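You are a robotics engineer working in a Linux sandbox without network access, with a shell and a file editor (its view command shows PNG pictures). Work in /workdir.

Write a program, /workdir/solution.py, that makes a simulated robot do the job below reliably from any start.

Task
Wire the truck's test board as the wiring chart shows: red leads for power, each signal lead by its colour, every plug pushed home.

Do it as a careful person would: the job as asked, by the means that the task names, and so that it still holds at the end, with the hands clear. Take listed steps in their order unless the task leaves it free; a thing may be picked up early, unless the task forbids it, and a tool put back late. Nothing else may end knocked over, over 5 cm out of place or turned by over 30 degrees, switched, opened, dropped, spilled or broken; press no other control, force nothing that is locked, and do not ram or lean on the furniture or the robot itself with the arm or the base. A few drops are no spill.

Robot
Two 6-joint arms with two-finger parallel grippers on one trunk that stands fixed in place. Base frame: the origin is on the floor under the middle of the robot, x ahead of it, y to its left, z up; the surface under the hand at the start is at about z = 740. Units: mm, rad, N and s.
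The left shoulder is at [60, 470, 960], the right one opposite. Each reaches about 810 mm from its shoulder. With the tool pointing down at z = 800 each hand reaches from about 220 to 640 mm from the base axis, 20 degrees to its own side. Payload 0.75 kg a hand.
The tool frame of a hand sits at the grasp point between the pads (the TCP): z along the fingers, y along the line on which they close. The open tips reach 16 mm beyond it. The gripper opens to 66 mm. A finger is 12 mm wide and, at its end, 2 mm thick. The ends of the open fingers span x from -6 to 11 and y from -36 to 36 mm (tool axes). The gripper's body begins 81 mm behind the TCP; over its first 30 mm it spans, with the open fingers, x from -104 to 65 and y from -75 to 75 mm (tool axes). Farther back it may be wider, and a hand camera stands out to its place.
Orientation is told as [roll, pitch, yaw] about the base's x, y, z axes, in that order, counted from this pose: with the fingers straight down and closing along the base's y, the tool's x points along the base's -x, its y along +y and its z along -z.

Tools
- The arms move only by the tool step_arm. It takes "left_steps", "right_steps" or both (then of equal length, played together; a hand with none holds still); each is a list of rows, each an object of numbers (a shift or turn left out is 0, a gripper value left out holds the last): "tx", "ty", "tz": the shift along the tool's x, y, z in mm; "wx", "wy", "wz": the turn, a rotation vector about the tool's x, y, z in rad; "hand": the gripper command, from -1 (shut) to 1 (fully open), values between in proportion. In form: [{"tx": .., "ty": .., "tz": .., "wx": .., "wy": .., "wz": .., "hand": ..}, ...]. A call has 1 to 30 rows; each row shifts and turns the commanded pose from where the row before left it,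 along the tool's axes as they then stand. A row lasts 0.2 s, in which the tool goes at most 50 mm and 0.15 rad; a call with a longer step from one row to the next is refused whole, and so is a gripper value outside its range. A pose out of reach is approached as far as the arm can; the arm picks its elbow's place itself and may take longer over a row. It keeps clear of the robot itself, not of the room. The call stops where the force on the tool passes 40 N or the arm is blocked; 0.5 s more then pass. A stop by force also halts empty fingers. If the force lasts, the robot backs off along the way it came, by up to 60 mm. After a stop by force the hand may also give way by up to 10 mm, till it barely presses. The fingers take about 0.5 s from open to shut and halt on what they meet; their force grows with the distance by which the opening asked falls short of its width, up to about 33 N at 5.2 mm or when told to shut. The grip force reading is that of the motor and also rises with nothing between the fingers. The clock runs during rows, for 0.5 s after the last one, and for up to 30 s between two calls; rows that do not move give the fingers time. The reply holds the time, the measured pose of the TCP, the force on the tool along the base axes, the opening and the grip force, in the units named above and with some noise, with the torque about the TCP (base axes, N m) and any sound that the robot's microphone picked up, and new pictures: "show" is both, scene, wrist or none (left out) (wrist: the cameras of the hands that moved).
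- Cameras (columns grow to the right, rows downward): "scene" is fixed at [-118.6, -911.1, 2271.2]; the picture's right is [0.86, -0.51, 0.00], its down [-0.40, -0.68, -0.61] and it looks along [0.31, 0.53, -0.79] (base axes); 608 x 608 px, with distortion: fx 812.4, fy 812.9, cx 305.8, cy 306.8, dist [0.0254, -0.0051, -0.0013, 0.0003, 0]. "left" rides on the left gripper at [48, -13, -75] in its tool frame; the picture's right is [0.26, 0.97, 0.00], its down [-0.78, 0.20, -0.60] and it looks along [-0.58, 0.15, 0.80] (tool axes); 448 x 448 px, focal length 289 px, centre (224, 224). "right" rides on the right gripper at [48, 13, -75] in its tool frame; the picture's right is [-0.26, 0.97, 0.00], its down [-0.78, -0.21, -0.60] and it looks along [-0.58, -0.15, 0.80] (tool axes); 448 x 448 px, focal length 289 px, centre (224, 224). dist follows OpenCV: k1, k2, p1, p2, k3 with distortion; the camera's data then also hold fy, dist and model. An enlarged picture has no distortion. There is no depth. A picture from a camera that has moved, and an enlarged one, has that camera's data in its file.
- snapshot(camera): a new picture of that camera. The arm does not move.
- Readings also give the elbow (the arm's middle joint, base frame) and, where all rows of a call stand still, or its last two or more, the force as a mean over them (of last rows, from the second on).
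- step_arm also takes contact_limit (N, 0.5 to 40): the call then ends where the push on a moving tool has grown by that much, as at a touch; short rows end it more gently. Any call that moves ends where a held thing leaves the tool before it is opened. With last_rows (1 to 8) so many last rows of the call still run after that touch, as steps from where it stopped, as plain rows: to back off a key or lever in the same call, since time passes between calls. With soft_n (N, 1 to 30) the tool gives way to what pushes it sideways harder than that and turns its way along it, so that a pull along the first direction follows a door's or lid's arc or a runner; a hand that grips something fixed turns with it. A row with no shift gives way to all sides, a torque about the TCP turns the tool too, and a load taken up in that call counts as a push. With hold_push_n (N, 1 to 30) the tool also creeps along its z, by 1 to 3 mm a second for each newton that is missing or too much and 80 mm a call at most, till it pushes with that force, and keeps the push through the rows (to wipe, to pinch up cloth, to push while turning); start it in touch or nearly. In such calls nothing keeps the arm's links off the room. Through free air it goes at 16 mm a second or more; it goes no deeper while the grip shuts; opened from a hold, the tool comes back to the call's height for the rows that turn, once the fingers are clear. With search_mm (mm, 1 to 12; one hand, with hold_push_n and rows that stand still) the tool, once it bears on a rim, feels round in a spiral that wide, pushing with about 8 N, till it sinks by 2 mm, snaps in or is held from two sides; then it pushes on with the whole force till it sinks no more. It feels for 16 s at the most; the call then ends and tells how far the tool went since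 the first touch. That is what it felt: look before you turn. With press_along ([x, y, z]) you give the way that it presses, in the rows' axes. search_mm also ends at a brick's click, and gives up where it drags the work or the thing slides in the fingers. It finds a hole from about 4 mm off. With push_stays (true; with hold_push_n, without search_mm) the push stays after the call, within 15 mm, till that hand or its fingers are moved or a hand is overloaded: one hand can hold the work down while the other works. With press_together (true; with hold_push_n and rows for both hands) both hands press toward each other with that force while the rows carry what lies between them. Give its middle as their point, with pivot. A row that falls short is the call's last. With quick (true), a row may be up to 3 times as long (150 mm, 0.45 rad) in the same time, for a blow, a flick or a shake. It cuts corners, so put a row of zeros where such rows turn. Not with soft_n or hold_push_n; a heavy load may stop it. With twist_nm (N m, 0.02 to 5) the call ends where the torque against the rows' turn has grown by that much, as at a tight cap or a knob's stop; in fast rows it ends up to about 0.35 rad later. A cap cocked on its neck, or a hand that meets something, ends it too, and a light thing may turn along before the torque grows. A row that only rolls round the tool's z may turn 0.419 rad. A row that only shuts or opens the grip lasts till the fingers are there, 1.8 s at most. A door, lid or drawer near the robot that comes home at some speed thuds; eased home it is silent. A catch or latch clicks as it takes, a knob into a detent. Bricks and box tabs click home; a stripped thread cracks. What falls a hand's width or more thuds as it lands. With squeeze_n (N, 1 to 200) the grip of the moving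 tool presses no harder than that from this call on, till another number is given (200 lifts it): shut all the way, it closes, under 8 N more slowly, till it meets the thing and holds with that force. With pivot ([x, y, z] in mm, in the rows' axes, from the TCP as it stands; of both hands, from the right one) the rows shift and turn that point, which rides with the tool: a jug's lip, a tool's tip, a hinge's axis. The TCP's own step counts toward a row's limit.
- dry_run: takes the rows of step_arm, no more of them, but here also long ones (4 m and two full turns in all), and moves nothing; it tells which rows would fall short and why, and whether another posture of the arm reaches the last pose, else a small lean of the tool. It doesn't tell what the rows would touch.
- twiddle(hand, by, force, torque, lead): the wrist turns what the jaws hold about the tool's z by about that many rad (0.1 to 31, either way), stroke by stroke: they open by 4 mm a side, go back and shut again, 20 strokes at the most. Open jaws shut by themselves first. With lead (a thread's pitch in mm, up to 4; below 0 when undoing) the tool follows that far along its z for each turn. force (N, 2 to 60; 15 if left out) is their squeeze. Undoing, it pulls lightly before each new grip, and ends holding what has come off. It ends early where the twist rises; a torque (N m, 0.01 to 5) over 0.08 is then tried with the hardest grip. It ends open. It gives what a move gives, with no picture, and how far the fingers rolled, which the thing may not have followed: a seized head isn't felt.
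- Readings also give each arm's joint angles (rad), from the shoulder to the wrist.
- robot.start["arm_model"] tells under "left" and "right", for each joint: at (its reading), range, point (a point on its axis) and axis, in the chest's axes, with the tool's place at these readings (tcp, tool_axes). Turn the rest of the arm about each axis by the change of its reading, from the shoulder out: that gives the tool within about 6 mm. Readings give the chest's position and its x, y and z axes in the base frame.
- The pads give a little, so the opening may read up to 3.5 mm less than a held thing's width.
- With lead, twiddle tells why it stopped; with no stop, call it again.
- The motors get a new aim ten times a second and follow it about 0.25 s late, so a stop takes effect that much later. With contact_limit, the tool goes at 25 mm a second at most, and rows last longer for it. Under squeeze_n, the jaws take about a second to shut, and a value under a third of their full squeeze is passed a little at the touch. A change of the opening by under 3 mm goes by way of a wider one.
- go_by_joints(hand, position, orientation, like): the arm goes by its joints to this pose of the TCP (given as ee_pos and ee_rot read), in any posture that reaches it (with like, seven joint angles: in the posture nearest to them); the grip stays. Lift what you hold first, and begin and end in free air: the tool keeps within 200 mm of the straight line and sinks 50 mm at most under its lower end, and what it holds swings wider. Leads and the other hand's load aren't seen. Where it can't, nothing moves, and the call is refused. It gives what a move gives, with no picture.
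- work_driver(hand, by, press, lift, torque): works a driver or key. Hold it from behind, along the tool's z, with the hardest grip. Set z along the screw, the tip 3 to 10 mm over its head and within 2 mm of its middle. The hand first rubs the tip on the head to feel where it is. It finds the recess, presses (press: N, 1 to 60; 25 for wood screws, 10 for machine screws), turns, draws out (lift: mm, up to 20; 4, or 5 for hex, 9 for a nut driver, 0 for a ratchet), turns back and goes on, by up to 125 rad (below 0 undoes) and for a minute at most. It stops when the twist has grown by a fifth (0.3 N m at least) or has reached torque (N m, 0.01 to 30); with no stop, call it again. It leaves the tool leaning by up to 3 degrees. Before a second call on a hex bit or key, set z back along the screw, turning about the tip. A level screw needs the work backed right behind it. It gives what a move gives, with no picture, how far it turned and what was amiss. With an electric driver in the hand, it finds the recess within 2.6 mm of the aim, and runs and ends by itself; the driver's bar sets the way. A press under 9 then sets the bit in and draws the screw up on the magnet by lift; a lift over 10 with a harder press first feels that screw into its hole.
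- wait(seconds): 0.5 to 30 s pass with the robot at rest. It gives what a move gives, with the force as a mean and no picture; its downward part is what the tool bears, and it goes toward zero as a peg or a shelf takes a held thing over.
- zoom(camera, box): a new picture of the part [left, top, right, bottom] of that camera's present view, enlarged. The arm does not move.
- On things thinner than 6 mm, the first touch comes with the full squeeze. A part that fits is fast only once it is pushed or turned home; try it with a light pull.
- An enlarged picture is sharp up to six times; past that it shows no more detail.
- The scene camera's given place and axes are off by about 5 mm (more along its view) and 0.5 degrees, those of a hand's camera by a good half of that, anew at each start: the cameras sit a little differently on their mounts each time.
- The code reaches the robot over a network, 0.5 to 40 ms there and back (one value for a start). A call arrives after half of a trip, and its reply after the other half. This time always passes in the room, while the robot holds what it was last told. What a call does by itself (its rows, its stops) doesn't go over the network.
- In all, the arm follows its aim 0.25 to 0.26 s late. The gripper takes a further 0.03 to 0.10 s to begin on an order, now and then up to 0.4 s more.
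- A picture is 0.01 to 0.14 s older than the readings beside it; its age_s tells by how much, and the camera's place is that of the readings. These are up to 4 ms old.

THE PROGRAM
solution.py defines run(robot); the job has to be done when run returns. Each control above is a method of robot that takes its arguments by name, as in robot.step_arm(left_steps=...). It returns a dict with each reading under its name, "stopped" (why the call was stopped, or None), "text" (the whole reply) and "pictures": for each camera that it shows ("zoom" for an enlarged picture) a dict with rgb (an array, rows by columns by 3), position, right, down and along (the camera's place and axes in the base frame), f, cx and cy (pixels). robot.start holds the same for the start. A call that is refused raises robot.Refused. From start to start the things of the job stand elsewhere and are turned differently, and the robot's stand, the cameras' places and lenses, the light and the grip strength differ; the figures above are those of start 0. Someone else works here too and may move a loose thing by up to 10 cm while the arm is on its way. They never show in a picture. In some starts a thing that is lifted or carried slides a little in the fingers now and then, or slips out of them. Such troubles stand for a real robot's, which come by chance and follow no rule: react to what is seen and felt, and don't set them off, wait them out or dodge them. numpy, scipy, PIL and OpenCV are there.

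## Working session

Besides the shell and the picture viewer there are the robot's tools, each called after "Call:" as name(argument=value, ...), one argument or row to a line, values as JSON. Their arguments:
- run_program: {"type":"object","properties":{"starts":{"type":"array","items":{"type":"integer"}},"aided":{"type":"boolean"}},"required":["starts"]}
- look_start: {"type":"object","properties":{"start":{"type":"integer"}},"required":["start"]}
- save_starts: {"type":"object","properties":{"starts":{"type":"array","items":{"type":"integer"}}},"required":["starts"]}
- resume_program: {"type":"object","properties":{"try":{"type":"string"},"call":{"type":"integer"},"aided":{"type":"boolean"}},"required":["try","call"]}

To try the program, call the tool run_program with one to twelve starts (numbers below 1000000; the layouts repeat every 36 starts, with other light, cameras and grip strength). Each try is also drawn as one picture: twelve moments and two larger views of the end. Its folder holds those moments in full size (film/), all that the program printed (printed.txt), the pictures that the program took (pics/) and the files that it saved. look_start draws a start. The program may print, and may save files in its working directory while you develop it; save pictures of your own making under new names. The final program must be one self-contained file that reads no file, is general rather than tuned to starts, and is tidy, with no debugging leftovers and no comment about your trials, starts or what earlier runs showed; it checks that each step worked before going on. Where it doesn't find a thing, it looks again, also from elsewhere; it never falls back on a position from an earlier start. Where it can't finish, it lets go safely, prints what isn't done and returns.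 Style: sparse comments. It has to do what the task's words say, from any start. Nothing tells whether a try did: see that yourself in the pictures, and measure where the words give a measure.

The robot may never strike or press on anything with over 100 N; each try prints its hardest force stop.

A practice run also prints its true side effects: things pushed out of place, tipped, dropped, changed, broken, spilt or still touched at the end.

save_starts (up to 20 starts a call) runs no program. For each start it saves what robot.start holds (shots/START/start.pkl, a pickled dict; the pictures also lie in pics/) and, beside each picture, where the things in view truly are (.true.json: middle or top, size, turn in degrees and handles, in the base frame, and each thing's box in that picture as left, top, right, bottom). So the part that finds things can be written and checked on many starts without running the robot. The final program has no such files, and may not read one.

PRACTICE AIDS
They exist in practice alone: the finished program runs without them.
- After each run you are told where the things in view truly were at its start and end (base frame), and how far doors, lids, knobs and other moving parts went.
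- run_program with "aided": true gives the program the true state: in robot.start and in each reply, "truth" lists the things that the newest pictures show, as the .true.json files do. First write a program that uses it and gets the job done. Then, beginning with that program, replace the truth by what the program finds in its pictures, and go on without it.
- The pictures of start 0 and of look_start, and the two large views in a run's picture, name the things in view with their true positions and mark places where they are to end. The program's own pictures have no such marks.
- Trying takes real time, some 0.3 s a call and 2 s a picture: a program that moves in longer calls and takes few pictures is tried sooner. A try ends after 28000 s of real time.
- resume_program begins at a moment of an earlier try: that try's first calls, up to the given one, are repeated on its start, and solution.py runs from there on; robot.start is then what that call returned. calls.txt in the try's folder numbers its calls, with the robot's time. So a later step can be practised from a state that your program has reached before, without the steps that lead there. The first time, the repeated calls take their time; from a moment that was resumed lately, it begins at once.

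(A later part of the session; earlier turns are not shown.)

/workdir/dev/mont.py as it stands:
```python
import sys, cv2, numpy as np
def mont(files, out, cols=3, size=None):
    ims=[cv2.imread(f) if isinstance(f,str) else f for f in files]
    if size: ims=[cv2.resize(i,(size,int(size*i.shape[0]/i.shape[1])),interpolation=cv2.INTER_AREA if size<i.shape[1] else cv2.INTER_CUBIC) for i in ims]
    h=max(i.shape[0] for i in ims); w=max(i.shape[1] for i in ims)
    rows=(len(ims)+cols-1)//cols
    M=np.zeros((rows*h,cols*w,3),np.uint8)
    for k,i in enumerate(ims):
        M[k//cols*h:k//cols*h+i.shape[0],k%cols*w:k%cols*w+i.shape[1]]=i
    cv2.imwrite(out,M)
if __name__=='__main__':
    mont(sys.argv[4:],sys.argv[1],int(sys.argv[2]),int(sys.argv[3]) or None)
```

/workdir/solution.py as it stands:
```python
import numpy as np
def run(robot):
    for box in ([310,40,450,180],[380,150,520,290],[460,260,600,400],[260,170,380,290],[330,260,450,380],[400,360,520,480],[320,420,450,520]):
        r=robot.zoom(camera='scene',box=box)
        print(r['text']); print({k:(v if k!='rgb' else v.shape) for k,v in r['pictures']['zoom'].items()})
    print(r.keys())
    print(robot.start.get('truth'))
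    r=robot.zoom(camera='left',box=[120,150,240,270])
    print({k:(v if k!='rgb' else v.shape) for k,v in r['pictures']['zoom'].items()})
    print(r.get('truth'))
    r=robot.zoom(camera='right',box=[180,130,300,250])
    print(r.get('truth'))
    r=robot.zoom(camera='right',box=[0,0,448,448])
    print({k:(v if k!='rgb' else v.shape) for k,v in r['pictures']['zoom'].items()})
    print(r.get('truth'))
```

View /workdir/out/m.png

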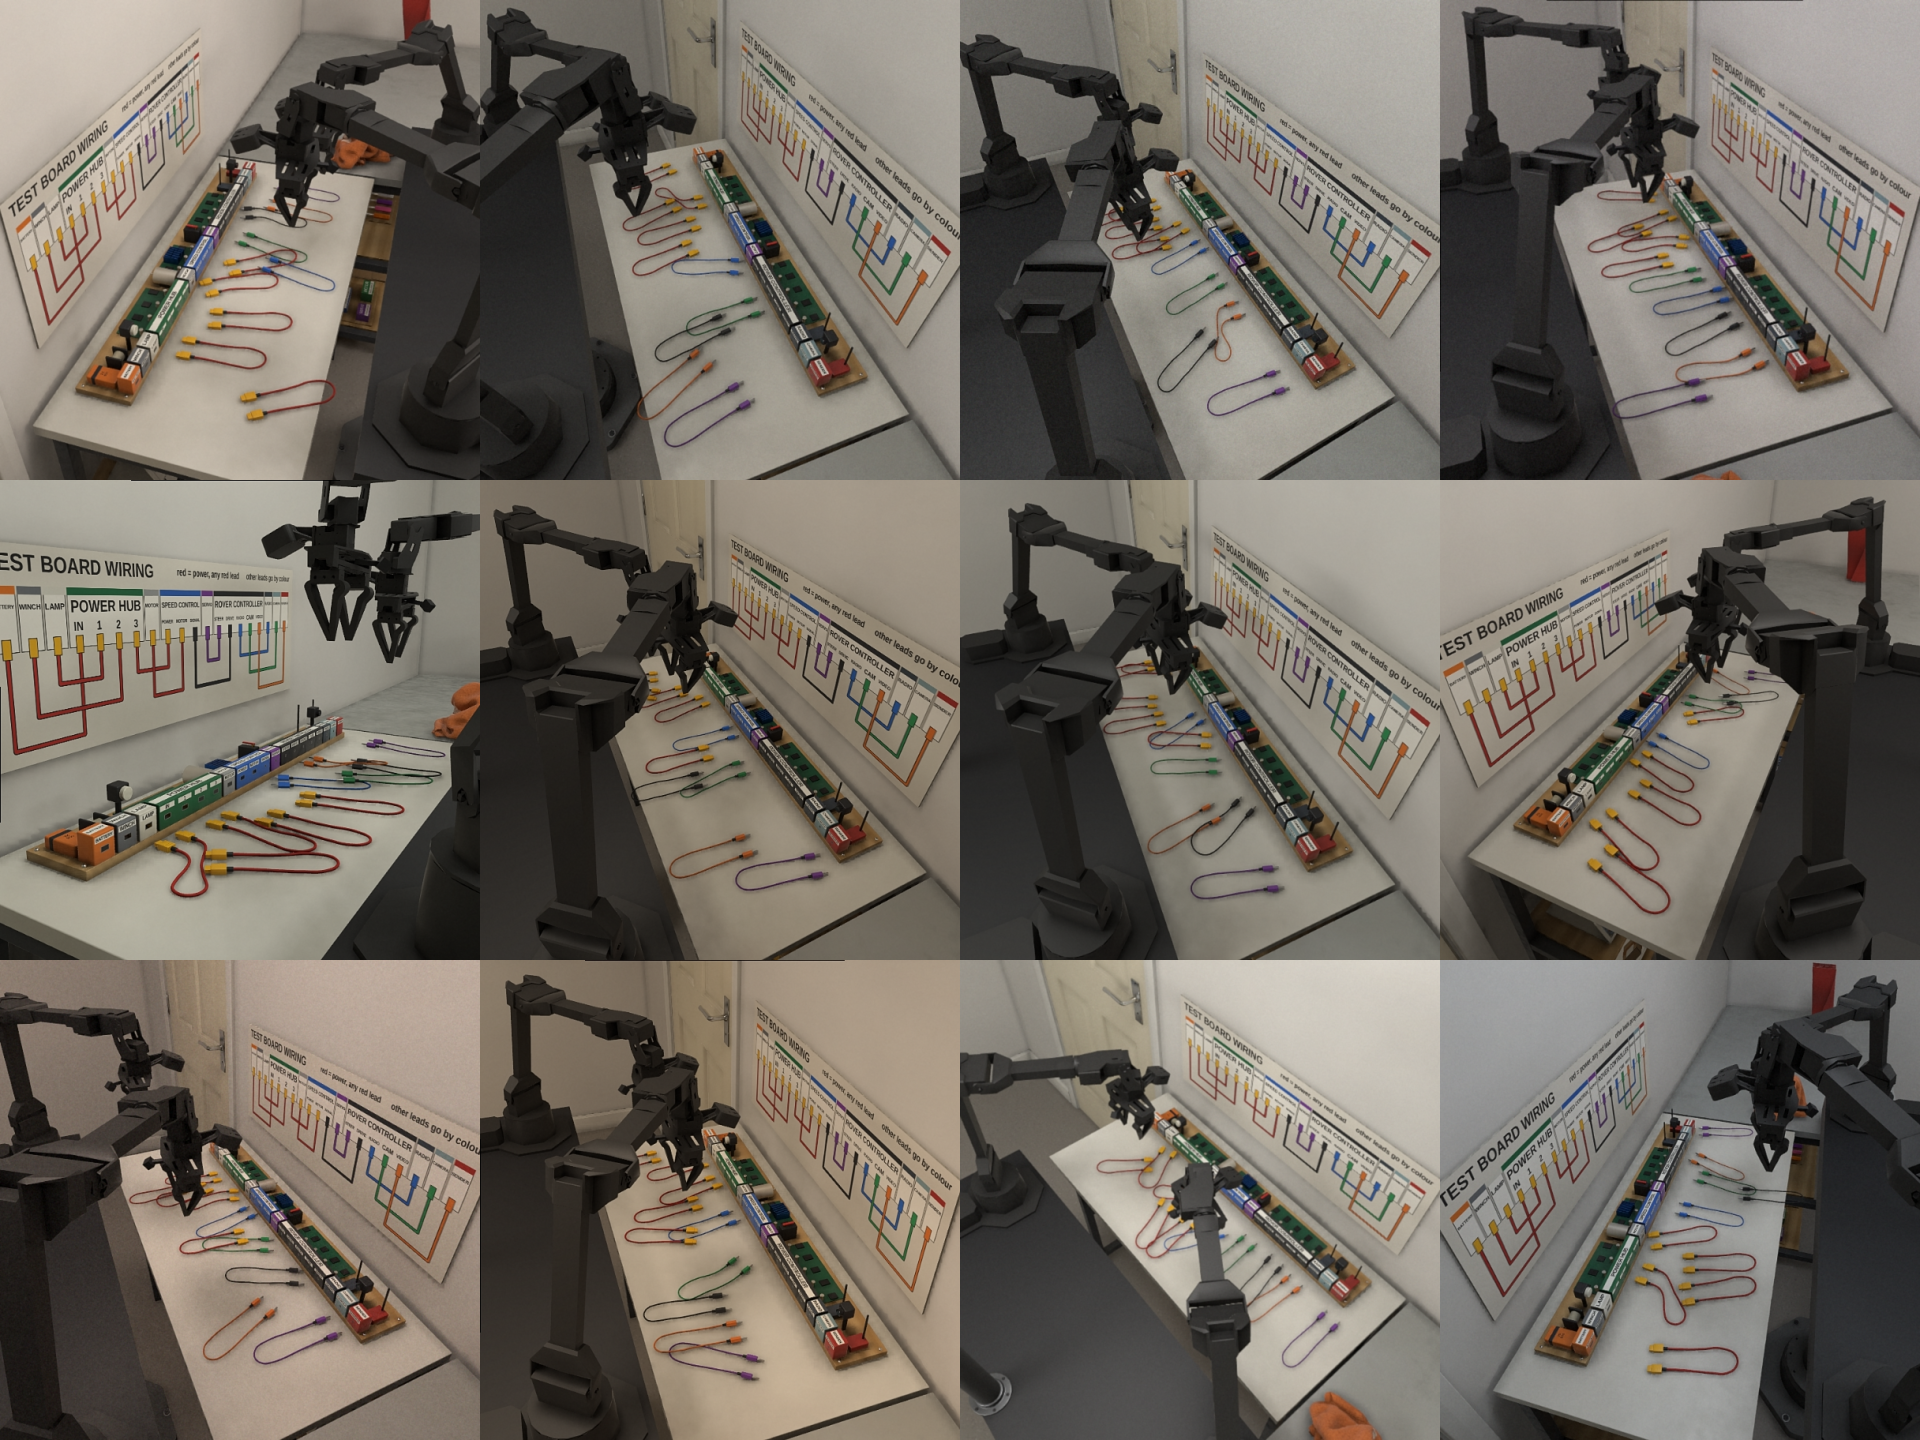

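View /workdir/out/m2.png

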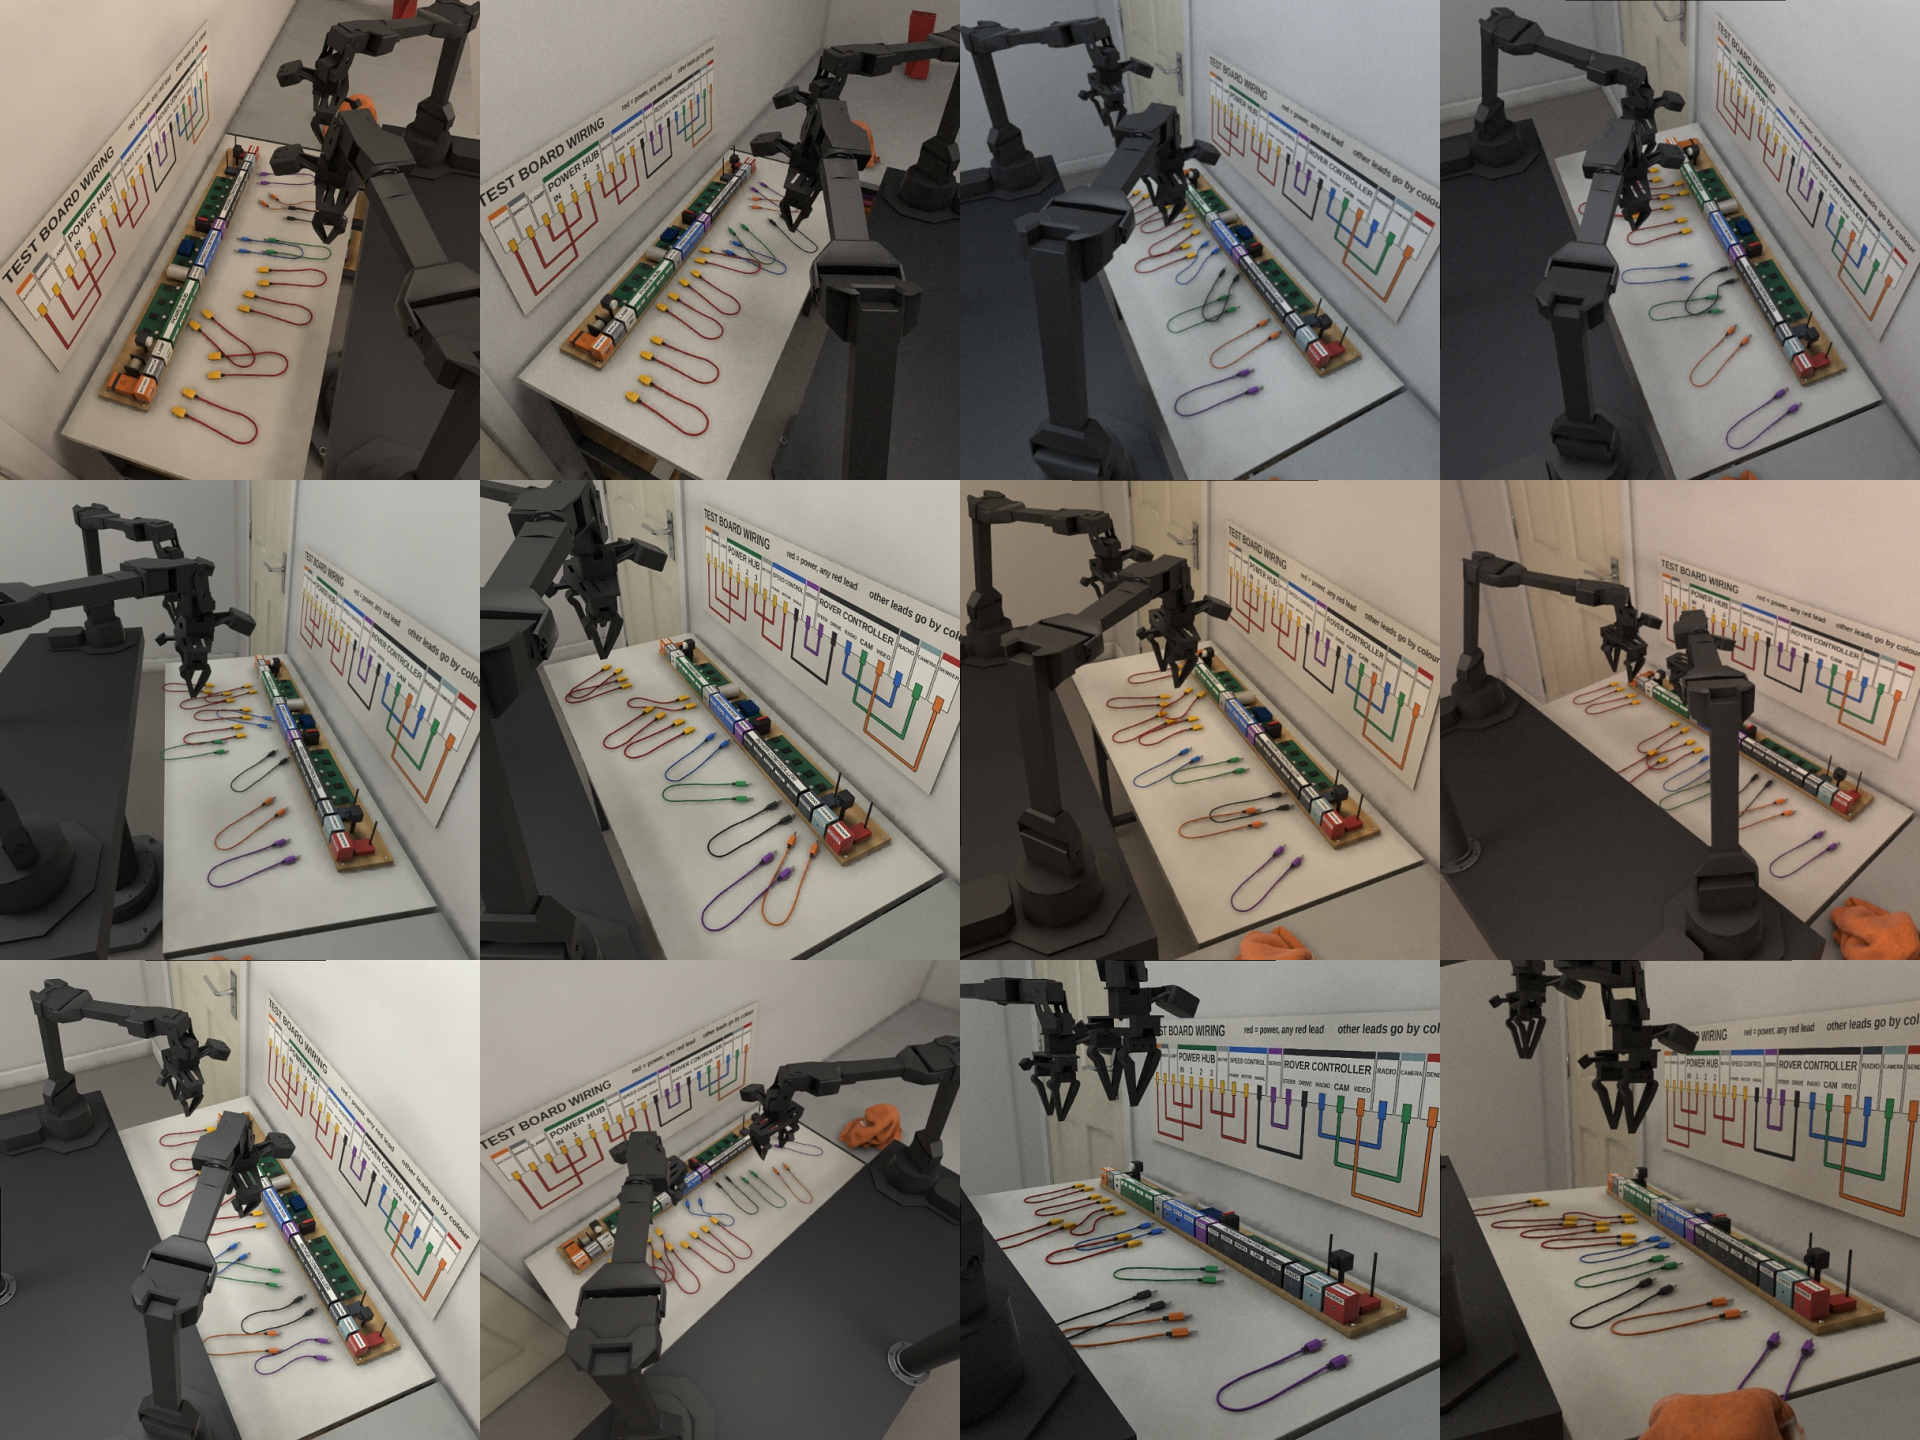

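Call:
run_program(
  starts=[0],
  aided=true,
)

```text
start 0: the program ran to its end; ended at 1 s after 10 calls; force stops 0; side effects: none; picture: runs/003_start0/film.png
truly, at the start (base frame, mm): red power lead middle [377.0, 409.0, 743.0]; power plug middle [472.0, 414.0, 744.0], turned -100.0 degrees; power plug middle [465.0, 373.0, 744.0], turned -100.0 degrees; red power lead middle [420.0, 231.0, 747.0]; power plug middle [511.0, 257.0, 744.0], turned -91.0 degrees; power plug middle [511.0, 215.0, 744.0], turned -91.0 degrees; red power lead middle [360.0, 258.0, 743.0]; power plug middle [447.0, 218.0, 744.0], turned -127.0 degrees; power plug middle [421.0, 185.0, 744.0], turned -127.0 degrees; red power lead middle [393.0, 137.0, 743.0]; power plug middle [487.0, 153.0, 744.0], turned -93.0 degrees; power plug middle [485.0, 111.0, 744.0], turned -93.0 degrees; red power lead middle [385.0, 54.0, 743.0]; power plug middle [479.0, 66.0, 744.0], turned -95.0 degrees; power plug middle [475.0, 25.0, 744.0], turned -95.0 degrees; black signal lead middle [413.0, -182.0, 742.0]
truly, at the end (base frame, mm): red power lead middle [377.0, 409.0, 743.0]; power plug middle [472.0, 414.0, 744.0], turned -100.0 degrees; power plug middle [465.0, 373.0, 744.0], turned -100.0 degrees; red power lead middle [420.0, 231.0, 747.0]; power plug middle [511.0, 257.0, 744.0], turned -91.0 degrees; power plug middle [511.0, 215.0, 744.0], turned -91.0 degrees; red power lead middle [360.0, 258.0, 743.0]; power plug middle [447.0, 218.0, 744.0], turned -127.0 degrees; power plug middle [421.0, 185.0, 744.0], turned -127.0 degrees; red power lead middle [393.0, 137.0, 743.0]; power plug middle [487.0, 153.0, 744.0], turned -93.0 degrees; power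 plug middle [485.0, 111.0, 744.0], turned -93.0 degrees; red power lead middle [385.0, 54.0, 743.0]; power plug middle [479.0, 66.0, 744.0], turned -95.0 degrees; power plug middle [475.0, 25.0, 744.0], turned -95.0 degrees; black signal lead middle [413.0, -182.0, 742.0]
}
[{'name': 'red power lead', 'centre': [377.0, 409.0, 743.0], 'corners': [[318.0, 401.0, 742.0], [448.0, 376.0, 744.0], [455.0, 417.0, 744.0], [325.0, 435.0, 742.0]], 'top_z': 744.0}, {'name': 'power plug', 'centre': [472.0, 414.0, 744.0], 'size': [16.0, 9.0, 37.0], 'yaw': -100.0, 'tilt': 90, 'foot_top_z': [740.0, 749.0]}, {'name': 'power plug', 'centre': [465.0, 373.0, 744.0], 'size': [16.0, 9.0, 37.0], 'yaw': -100.0, 'tilt': 90, 'foot_top_z': [740.0, 749.0]}, {'name': 'red power lead', 'centre': [420.0, 231.0, 747.0], 'corners': [[372.0, 252.0, 747.0], [369.0, 205.0, 747.0], [493.0, 215.0, 745.0], [494.0, 257.0, 744.0]], 'top_z': 752.0}, {'name': 'power plug', 'centre': [511.0, 257.0, 744.0], 'size': [16.0, 9.0, 37.0], 'yaw': -91.0, 'tilt': 90, 'foot_top_z': [740.0, 749.0]}, {'name': 'power plug', 'centre': [511.0, 215.0, 744.0], 'size': [16.0, 9.0, 37.0], 'yaw': -91.0, 'tilt': 90, 'foot_top_z': [740.0, 749.0]}, {'name': 'red power lead', 'centre': [360.0, 258.0, 743.0], 'corners': [[304.0, 278.0, 742.0], [407.0, 195.0, 744.0], [433.0, 229.0, 744.0], [325.0, 305.0, 742.0]], 'top_z': 744.0}, {'name': 'power plug', 'centre': [447.0, 218.0, 744.0], 'size': [16.0, 9.0, 37.0], 'yaw': -127.0, 'tilt': 90, 'foot_top_z': [740.0, 749.0]}, {'name': 'power plug', 'centre': [421.0, 185.0, 744.0], 'size': [16.0, 9.0, 37.0], 'yaw': -127.0, 'tilt': 90, 'foot_top_z': [740.0, 749.0]}, {'name': 'red power lead', 'centre': [393.0, 137.0, 743.0], 'corners': [[335.0, 122.0, 742.0], [467.0, 112.0, 744.0], [470.0, 154.0, 744.0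], [338.0, 156.0, 742.0]], 'top_z': 744.0}, {'name': 'power plug', 'centre': [487.0, 153.0, 744.0], 'size': [16.0, 9.0, 37.0], 'yaw': -93.0, 'tilt': 90, 'foot_top_z': [740.0, 749.0]}, {'name': 'power plug', 'centre': [485.0, 111.0, 744.0], 'size': [16.0, 9.0, 37.0], 'yaw': -93.0, 'tilt': 90, 'foot_top_z': [740.0, 749.0]}, {'name': 'red power lead', 'centre': [385.0, 54.0, 743.0], 'corners': [[326.0, 42.0, 742.0], [458.0, 26.0, 744.0], [462.0, 68.0, 744.0], [330.0, 76.0, 742.0]], 'top_z': 744.0}, {'name': 'power plug', 'centre': [479.0, 66.0, 744.0], 'size': [16.0, 9.0, 37.0], 'yaw': -95.0, 'tilt': 90, 'foot_top_z': [740.0, 749.0]}, {'name': 'power plug', 'centre': [475.0, 25.0, 744.0], 'size': [16.0, 9.0, 37.0], 'yaw': -95.0, 'tilt': 90, 'foot_top_z': [740.0, 749.0]}, {'name': 'black signal lead', 'centre': [413.0, -182.0, 742.0], 'corners': [[350.0, -186.0, 741.0], [354.0, -210.0, 742.0], [477.0, -185.0, 745.0], [490.0, -145.0, 745.0]], 'top_z': 745.0}]
```

```bash
cd /workdir; ls -R runs/003_start0 | head -60; cut -c1-600 runs/003_start0/printed.txt | head -12; cat runs/003_start0/calls.txt; python3 dev/mont.py out/m.png 3 0 $(ls runs/003_start0/pics/*zoom*.png | head -9)
```

```text
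runs/003_start0:
calls.txt
film
film.png
pics
printed.txt
solution.py

runs/003_start0/film:
00_0s.png
01_0s.png
02_0s.png
03_0s.png
04_0s.png
05_0s.png
06_1s.png
07_1s.png
08_1s.png
09_1s.png
10_1s.png
11_1s.png

runs/003_start0/pics:
000_left.json
000_left.png
000_right.json
000_right.png
000_scene.json
000_scene.png
001_zoom.json
001_zoom.png
002_zoom.json
002_zoom.png
003_zoom.json
003_zoom.png
004_zoom.json
004_zoom.png
005_zoom.json
005_zoom.png
006_zoom.json
006_zoom.png
007_zoom.json
007_zoom.png
008_zoom.json
008_zoom.png
009_zoom.json
009_zoom.png
010_zoom.json
010_zoom.png
4.35 times; it has an f, cx and cy of its own
{'position': array([-118.6, -911.1, 2271.2]), 'right': array([ 0.8628, -0.5055,  0.    ]), 'down': array([-0.4004, -0.6834, -0.6104]), 'along': array([ 0.3086,  0.5267, -0.7921]), 'f': 3534.2, 'cx': -18.0, 'cy': 1156.5, 'age_s': 0.095, 'rgb': (608, 608, 3)}
4.35 times; it has an f, cx and cy of its own
{'position': array([-118.6, -911.1, 2271.2]), 'right': array([ 0.8628, -0.5055,  0.    ]), 'down': array([-0.4004, -0.6834, -0.6104]), 'along': array([ 0.3086,  0.5267, -0.7921]), 'f': 3534.2, 'cx': -322.3, 'cy': 680.5, 'age_s': 0.089, 'rgb': (608, 608, 3)}
4.35 times; it has an f, cx and cy of its own
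{'position': array([-118.6, -911.1, 2271.2]), 'right': array([ 0.8628, -0.5055,  0.    ]), 'down': array([-0.4004, -0.6834, -0.6104]), 'along': array([ 0.3086,  0.5267, -0.7921]), 'f': 3534.2, 'cx': -668.8, 'cy': 203.0, 'age_s': 0.072, 'rgb': (608, 608, 3)}
5.07 times; it has an f, cx and cy of its own
{'position': array([-118.6, -911.1, 2271.2]), 'right': array([ 0.8628, -0.5055,  0.    ]), 'down': array([-0.4004, -0.6834, -0.6104]), 'along': array([ 0.3086,  0.5267, -0.7921]), 'f': 4115.8, 'cx': 232.0, 'cy': 692.1, 'age_s': 0.066, 'rgb': (608, 608, 3)}
5.07 times; it has an f, cx and cy of its own
{'position': array([-118.6, -911.1, 2271.2]), 'right': array([ 0.8628, -0.5055,  0.    ]), 'down': array([-0.4004, -0.6834, -0.6104]), 'along': array([ 0.3086,  0.5267, -0.7921]), 'f': 4118.5, 'cx': -122.6, 'cy': 237.0, 'age_s': 0.059, 'rgb': (608, 608, 3)}
5.07 times; it has an f, cx and cy of its own
{'position': array([-118.6, -911.1, 2271.2]), 'right': array([ 0.8628, -0.5055,  0.    ]), 'down': array([-0.4004, -0.6834, -0.6104]), 'along': array([ 0.3086,  0.5267, -0.7921]), 'f': 4121.3, 'cx': -477.1, 'cy': -269.9, 'age_s': 0.099, 'rgb': (608, 608, 3)}
1 0.1 s zoom
2 0.1 s zoom
3 0.2 s zoom
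4 0.2 s zoom
5 0.3 s zoom
6 0.3 s zoom
7 0.4 s zoom
8 0.4 s zoom
9 0.5 s zoom
10 0.5 s zoom
```

View /workdir/out/m.png

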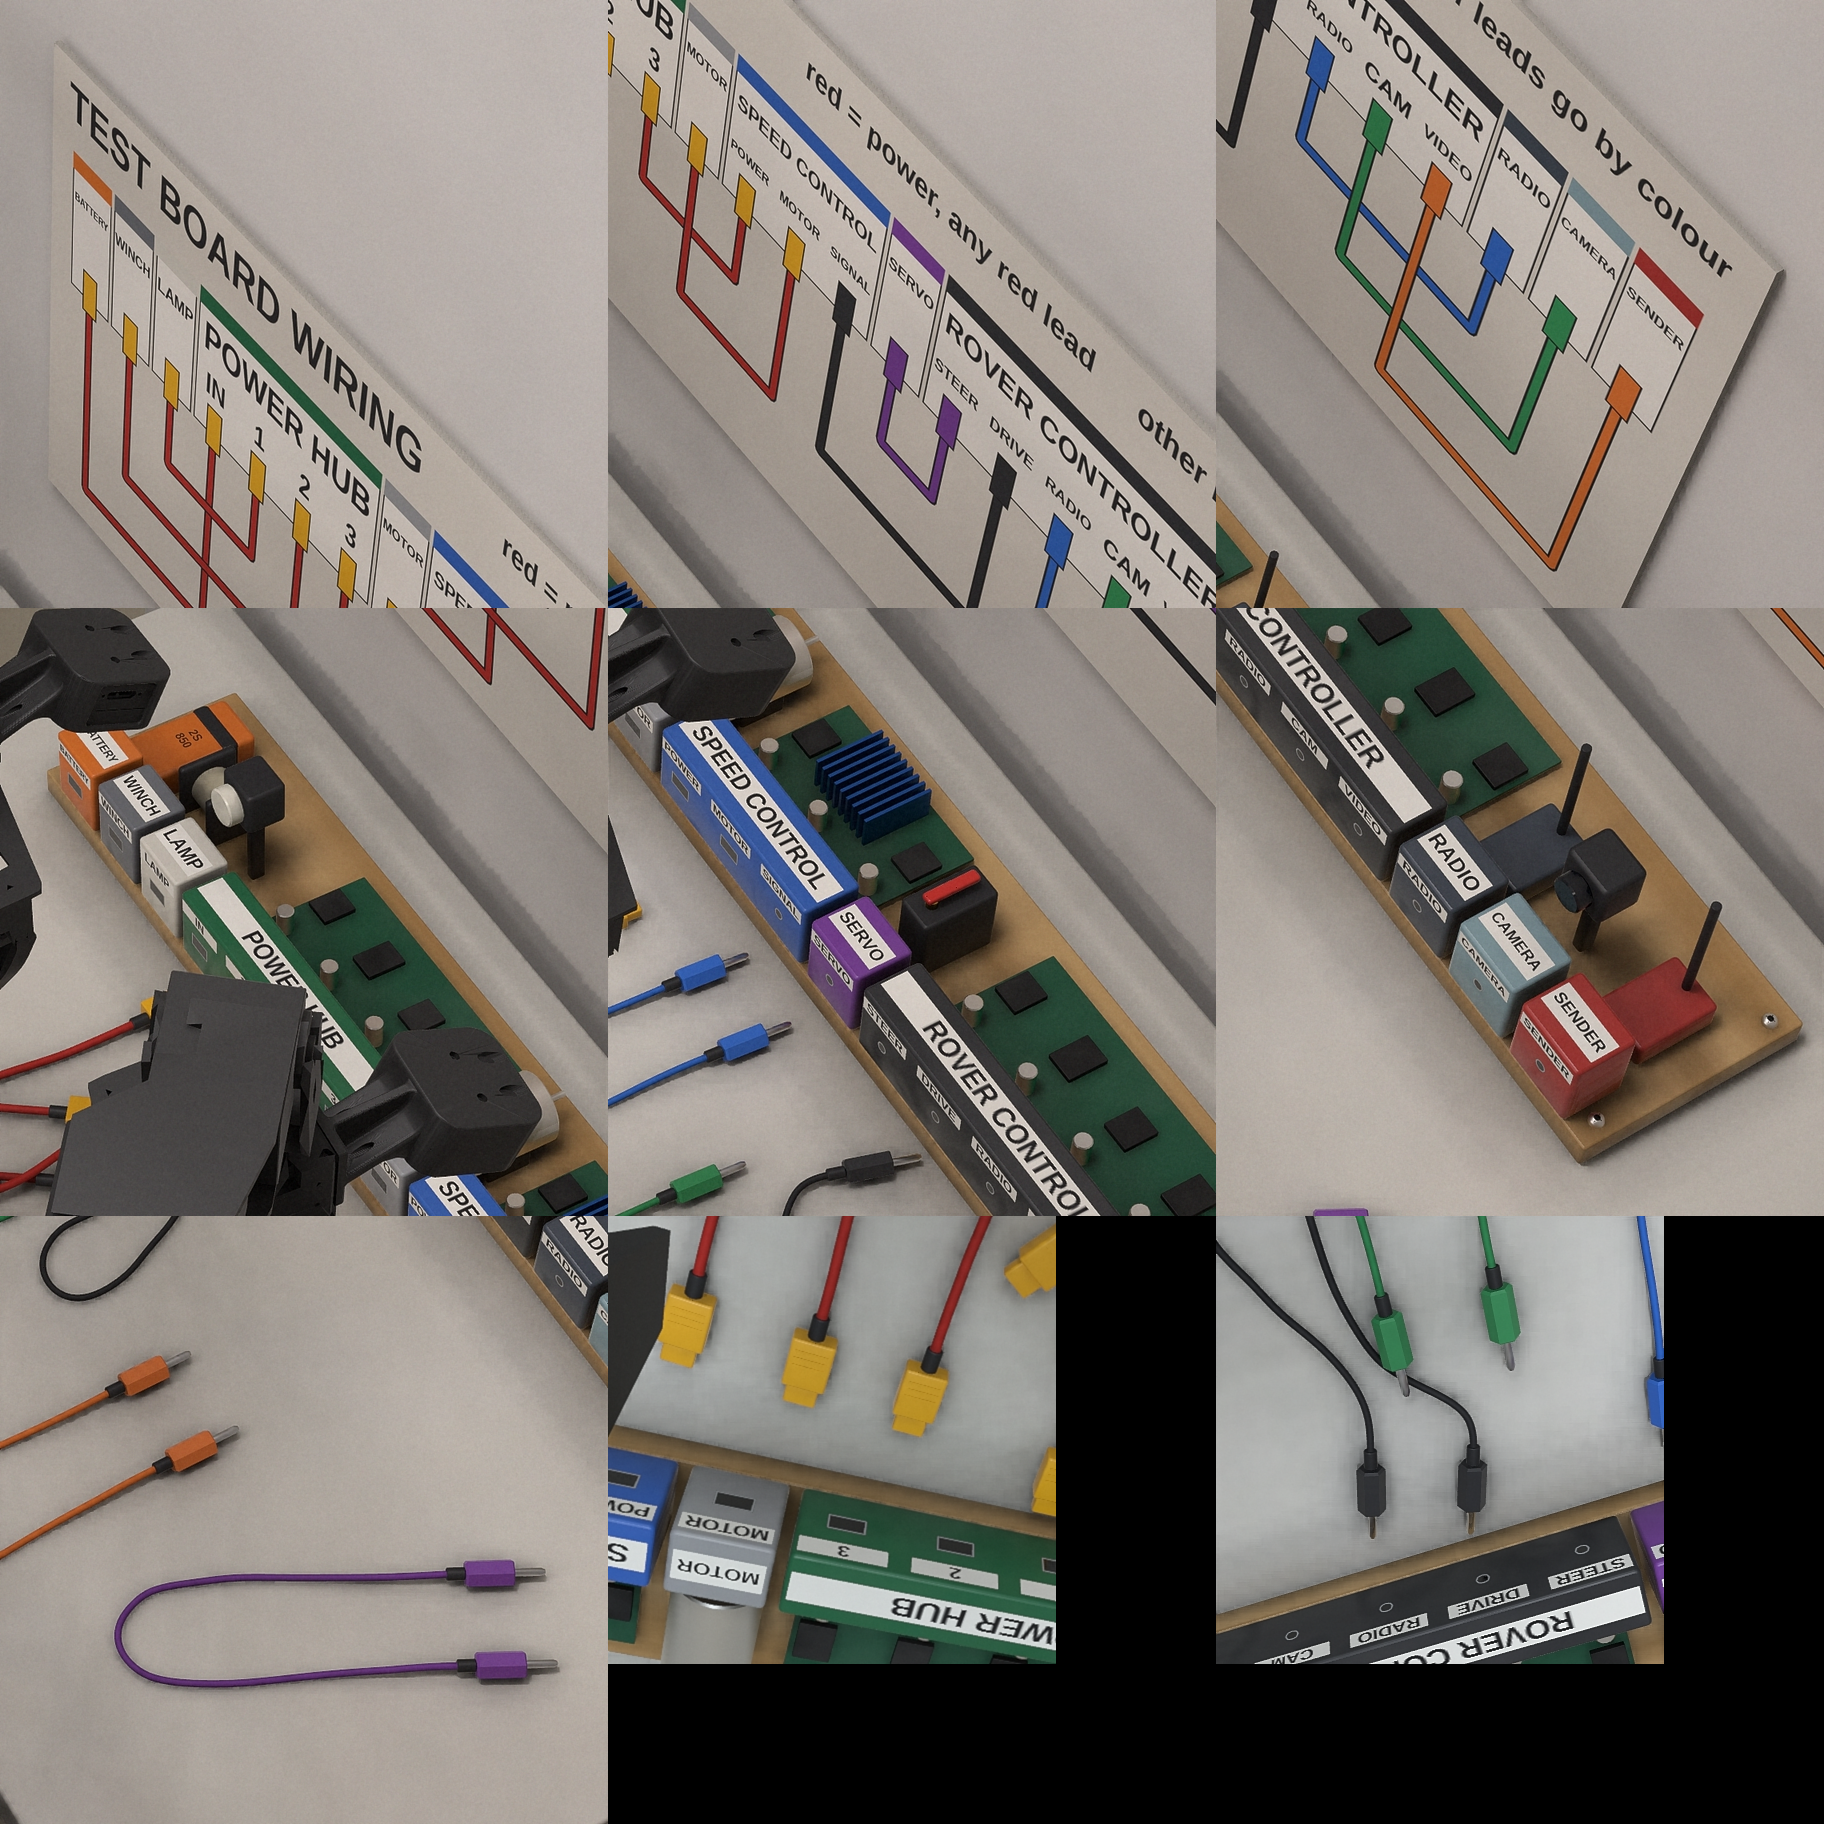

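```bash
cd /workdir; cat > dev/base0.py <<'E'
import numpy as np, pickle, time
from scipy.spatial.transform import Rotation as Rot
R0=np.diag([-1.,1,-1])
def rpy(r,p,y): return Rot.from_euler('xyz',[r,p,y]).as_matrix()@R0
class X:
    def __init__(s,robot):
        s.r=robot; s.last=robot.start; s.log=[]; s.cmd={}; s.t0=time.time()
        for h in ('left','right'): s.cmd[h]=s.pose(h)
    def pose(s,h): return np.array(s.last[h+'_ee_pos'],float), rpy(*s.last[h+'_ee_rot'])
    def rec(s,tag,r):
        if 'left_ee_pos' in r or 'right_ee_pos' in r: s.last={**s.last,**r}
        s.log.append((tag,{k:(v if k!='pictures' else {c:{a:b for a,b in p.items() if a!='rgb'} for c,p in v.items()}) for k,v in r.items()}))
        return r
    def rows(s,h,p,R,hand=None,v=40,w=0.12,still=0):
        p0,Ra=s.cmd[h]; rv=Rot.from_matrix(Ra.T@R).as_rotvec()
        n=int(max(1,np.ceil(np.linalg.norm(p-p0)/v),np.ceil(np.linalg.norm(rv)/w)))
        rows=[]
        for i in range(n):
            Ri=Ra@Rot.from_rotvec(rv*i/n).as_matrix(); d=Ri.T@(p-p0)/n
            rows.append(dict(zip(('tx','ty','tz','wx','wy','wz'),map(float,[*d,*(rv/n)]))))
        if hand is not None: rows[0]['hand']=hand
        s.cmd[h]=(np.array(p,float),R)
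        return rows+[{'tx':0.0}]*still
    def go(s,h,p,R=None,hand=None,v=40,still=0,tag='',**kw):
        p=np.array(p,float); R=s.cmd[h][1] if R is None else R
        t=time.time()
        r=s.rec(('go',h,p,R),s.r.step_arm(**{h+'_steps':s.rows(h,p,R,hand,v,still=still)},**kw))
        q,Q=s.pose(h)
        print(tag,h,'t=%.1f real %.1f'%(r['clock'],time.time()-t),'cmd',p.round(1),'err',(q-p).round(1),'rot',np.degrees(Rot.from_matrix(Q@R.T).as_rotvec()).round(1),'F',r[h+'_contact_force'],'w',r[h+'_grip_width'],r['stopped'])
        return r
    def snap(s,c): return s.rec(('snap',c),s.r.snapshot(camera=c))
    def zoom(s,c,b): return s.rec(('zoom',c,b),s.r.zoom(camera=c,box=list(map(int,b))))
    def save(s): pickle.dump(s.log,open('log.pkl','wb')); print('real',time.time()-s.t0)
E
cat dev/base0.py > solution.py; cat >> solution.py <<'E'
def run(robot):
    x=X(robot)
    r=x.go('left',[430,250,860],rpy(0,0,0),show='wrist'); print(r['text'])
    x.go('left',[430,250,860])
    x.go('left',[430,250,860],still=5)
    for d in (1,1,1,1,1,-1,-1,-1,-1,-1,-1,-1,-1):
        x.go('left',x.cmd['left'][0]+[0,d,0])
    for d in (1,1,1,1,1,-1,-1,-1,-1,-1,-1,-1,-1):
        x.go('left',x.cmd['left'][0]+[0,0,d])
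    for d in (1,1,1,1,1,-1,-1,-1,-1,-1,-1,-1,-1):
        x.go('left',x.cmd['left'][0]+[d,0,0])
    x.go('left',[500,330,810],rpy(0,0,0),show='both')
    x.go('left',[500,330,810],hand=-0.5,still=3,show='wrist')
    x.go('left',[500,330,810],rpy(0,-0.4,0),show='both')
    x.go('right',[500,-250,810],rpy(0,0,0),show='wrist')
    x.go('right',[500,-250,810],hand=-0.65,still=3,show='wrist')
    r=x.go('right',[500,-250,810],rpy(0,-0.4,0),show='both')
    x.go('right',[500,-250,810],hand=-1,still=3,show='wrist')
    x.save()
E
```

```text
(no output)
```

Call:
run_program(
  starts=[0],
)

```text
start 0: the program ran to its end; ended at 45 s after 49 calls; force stops 0; side effects: none; picture: runs/004_start0/film.png
truly, at the start (base frame, mm): red power lead middle [377.0, 409.0, 743.0]; power plug middle [472.0, 414.0, 744.0], turned -100.0 degrees; power plug middle [465.0, 373.0, 744.0], turned -100.0 degrees; red power lead middle [420.0, 231.0, 747.0]; power plug middle [511.0, 257.0, 744.0], turned -91.0 degrees; power plug middle [511.0, 215.0, 744.0], turned -91.0 degrees; red power lead middle [360.0, 258.0, 743.0]; power plug middle [447.0, 218.0, 744.0], turned -127.0 degrees; power plug middle [421.0, 185.0, 744.0], turned -127.0 degrees; red power lead middle [393.0, 137.0, 743.0]; power plug middle [487.0, 153.0, 744.0], turned -93.0 degrees; power plug middle [485.0, 111.0, 744.0], turned -93.0 degrees; red power lead middle [385.0, 54.0, 743.0]; power plug middle [479.0, 66.0, 744.0], turned -95.0 degrees; power plug middle [475.0, 25.0, 744.0], turned -95.0 degrees; black signal lead middle [413.0, -182.0, 742.0]
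truly, at the end (base frame, mm): red power lead middle [377.0, 409.0, 743.0]; power plug middle [472.0, 414.0, 744.0], turned -100.0 degrees; power plug middle [465.0, 373.0, 744.0], turned -100.0 degrees; red power lead middle [420.0, 231.0, 747.0]; power plug middle [511.0, 257.0, 744.0], turned -91.0 degrees; power plug middle [511.0, 215.0, 744.0], turned -91.0 degrees; red power lead middle [360.0, 258.0, 743.0]; power plug middle [447.0, 218.0, 744.0], turned -127.0 degrees; power plug middle [421.0, 185.0, 744.0], turned -127.0 degrees; red power lead middle [393.0, 137.0, 743.0]; power plug middle [487.0, 153.0, 744.0], turned -93.0 degrees; power plug middle [485.0, 111.0, 744.0], turned -93.0 degrees; red power lead middle [385.0, 54.0, 743.0]; power plug middle [479.0, 66.0, 744.0], turned -95.0 degrees; power plug middle [475.0, 25.0, 744.0], turned -95.0 degrees; black signal lead middle [413.0, -182.0, 742.0]
1] w 65.9 None
 left t=23.7 real 0.5 cmd [430. 247. 857.] err [ 1.2 -0.6  3.8] rot [-0.2  0.1 -0.2] F [-0.1, 0.1, 1.1] w 65.9 None
 left t=24.5 real 0.5 cmd [431. 247. 857.] err [ 0.3 -0.7  3.7] rot [-0.2  0.1 -0.2] F [0.2, -0.4, 0.8] w 65.9 None
 left t=25.2 real 0.5 cmd [432. 247. 857.] err [-0.5 -0.7  3.2] rot [-0.1  0.2 -0.2] F [-1.1, 0.1, 1.0] w 65.9 None
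 left t=26.0 real 0.6 cmd [433. 247. 857.] err [-1.6 -0.6  2.7] rot [-0.1  0.2 -0.2] F [-2.5, 1.0, 0.7] w 65.9 None
 left t=26.7 real 1.2 cmd [434. 247. 857.] err [-2.2 -0.9  1.9] rot [-0.1  0.3 -0.3] F [-2.2, 0.1, -0.2] w 65.9 None
 left t=27.5 real 0.5 cmd [435. 247. 857.] err [-2.4 -1.5  2.1] rot [-0.1  0.2 -0.3] F [-2.3, 1.8, -0.1] w 65.9 None
 left t=28.2 real 0.5 cmd [434. 247. 857.] err [-1.3 -1.6  2.1] rot [-0.1  0.2 -0.3] F [-2.7, 1.8, -0.8] w 65.9 None
 left t=28.9 real 0.4 cmd [433. 247. 857.] err [-0.3 -1.6  1.8] rot [-0.1  0.2 -0.3] F [-0.5, 0.3, 0.0] w 65.9 None
 left t=29.7 real 0.4 cmd [432. 247. 857.] err [ 0.7 -1.6  1.8] rot [-0.1  0.2 -0.3] F [-0.9, 0.7, 0.6] w 65.9 None
 left t=30.4 real 0.5 cmd [431. 247. 857.] err [ 1.7 -1.6  1.7] rot [-0.1  0.2 -0.3] F [-0.1, -1.1, 0.6] w 65.9 None
 left t=31.2 real 0.4 cmd [430. 247. 857.] err [ 2.3 -1.1  1.4] rot [-0.1  0.3 -0.3] F [2.2, -0.5, 0.4] w 65.9 None
 left t=31.9 real 1.1 cmd [429. 247. 857.] err [ 3.2 -1.1  1.3] rot [-0.1  0.3 -0.3] F [1.0, -0.4, 0.3] w 65.9 None
 left t=32.7 real 0.5 cmd [428. 247. 857.] err [ 1.7  0.1 -1.7] rot [ 0.1  0.5 -0.1] F [2.2, -0.8, -1.1] w 65.9 None
 left t=33.4 real 0.5 cmd [427. 247. 857.] err [ 2.5  0.  -2.1] rot [ 0.1  0.5 -0.1] F [2.1, -0.9, -0.4] w 65.9 None
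 left t=34.8 real 2.2 cmd [500. 330. 810.] err [-4.  -0.1  0. ] rot [-0.2  0.4 -0.1] F [-3.0, 1.1, -0.3] w 65.9 None
 left t=36.4 real 1.3 cmd [500. 330. 810.] err [-3.  -1.6 -0.4] rot [-0.6  0.2 -0.1] F [-1.7, 0.3, 0.4] w 17.0 None
 left t=37.7 real 2.1 cmd [500. 330. 810.] err [-1.8 -0.5 -7. ] rot [-0.1  1.1  0.5] F [2.5, -0.4, -1.1] w 17.0 None
 right t=39.9 real 2.0 cmd [ 500. -250.  810.] err [-4.3 -0.7  0.2] rot [ 0.   0.5 -0.1] F [-2.6, -1.5, 0.8] w 65.9 None
 right t=41.6 real 1.5 cmd [ 500. -250.  810.] err [-3.   1.2 -0.8] rot [ 0.4  0.5 -0.1] F [-2.0, -0.1, -1.2] w 11.8 None
 right t=43.0 real 2.2 cmd [ 500. -250.  810.] err [-1.7  1.2 -9.1] rot [-0.4  1.3 -0.3] F [2.4, 1.2, -1.5] w 11.8 None
 right t=44.6 real 1.4 cmd [ 500. -250.  810.] err [-1.5  0.5 -8.2] rot [-0.5  1.  -0.2] F [2.9, 2.9, -1.3] w 0.0 None
real 40.06537961959839
```

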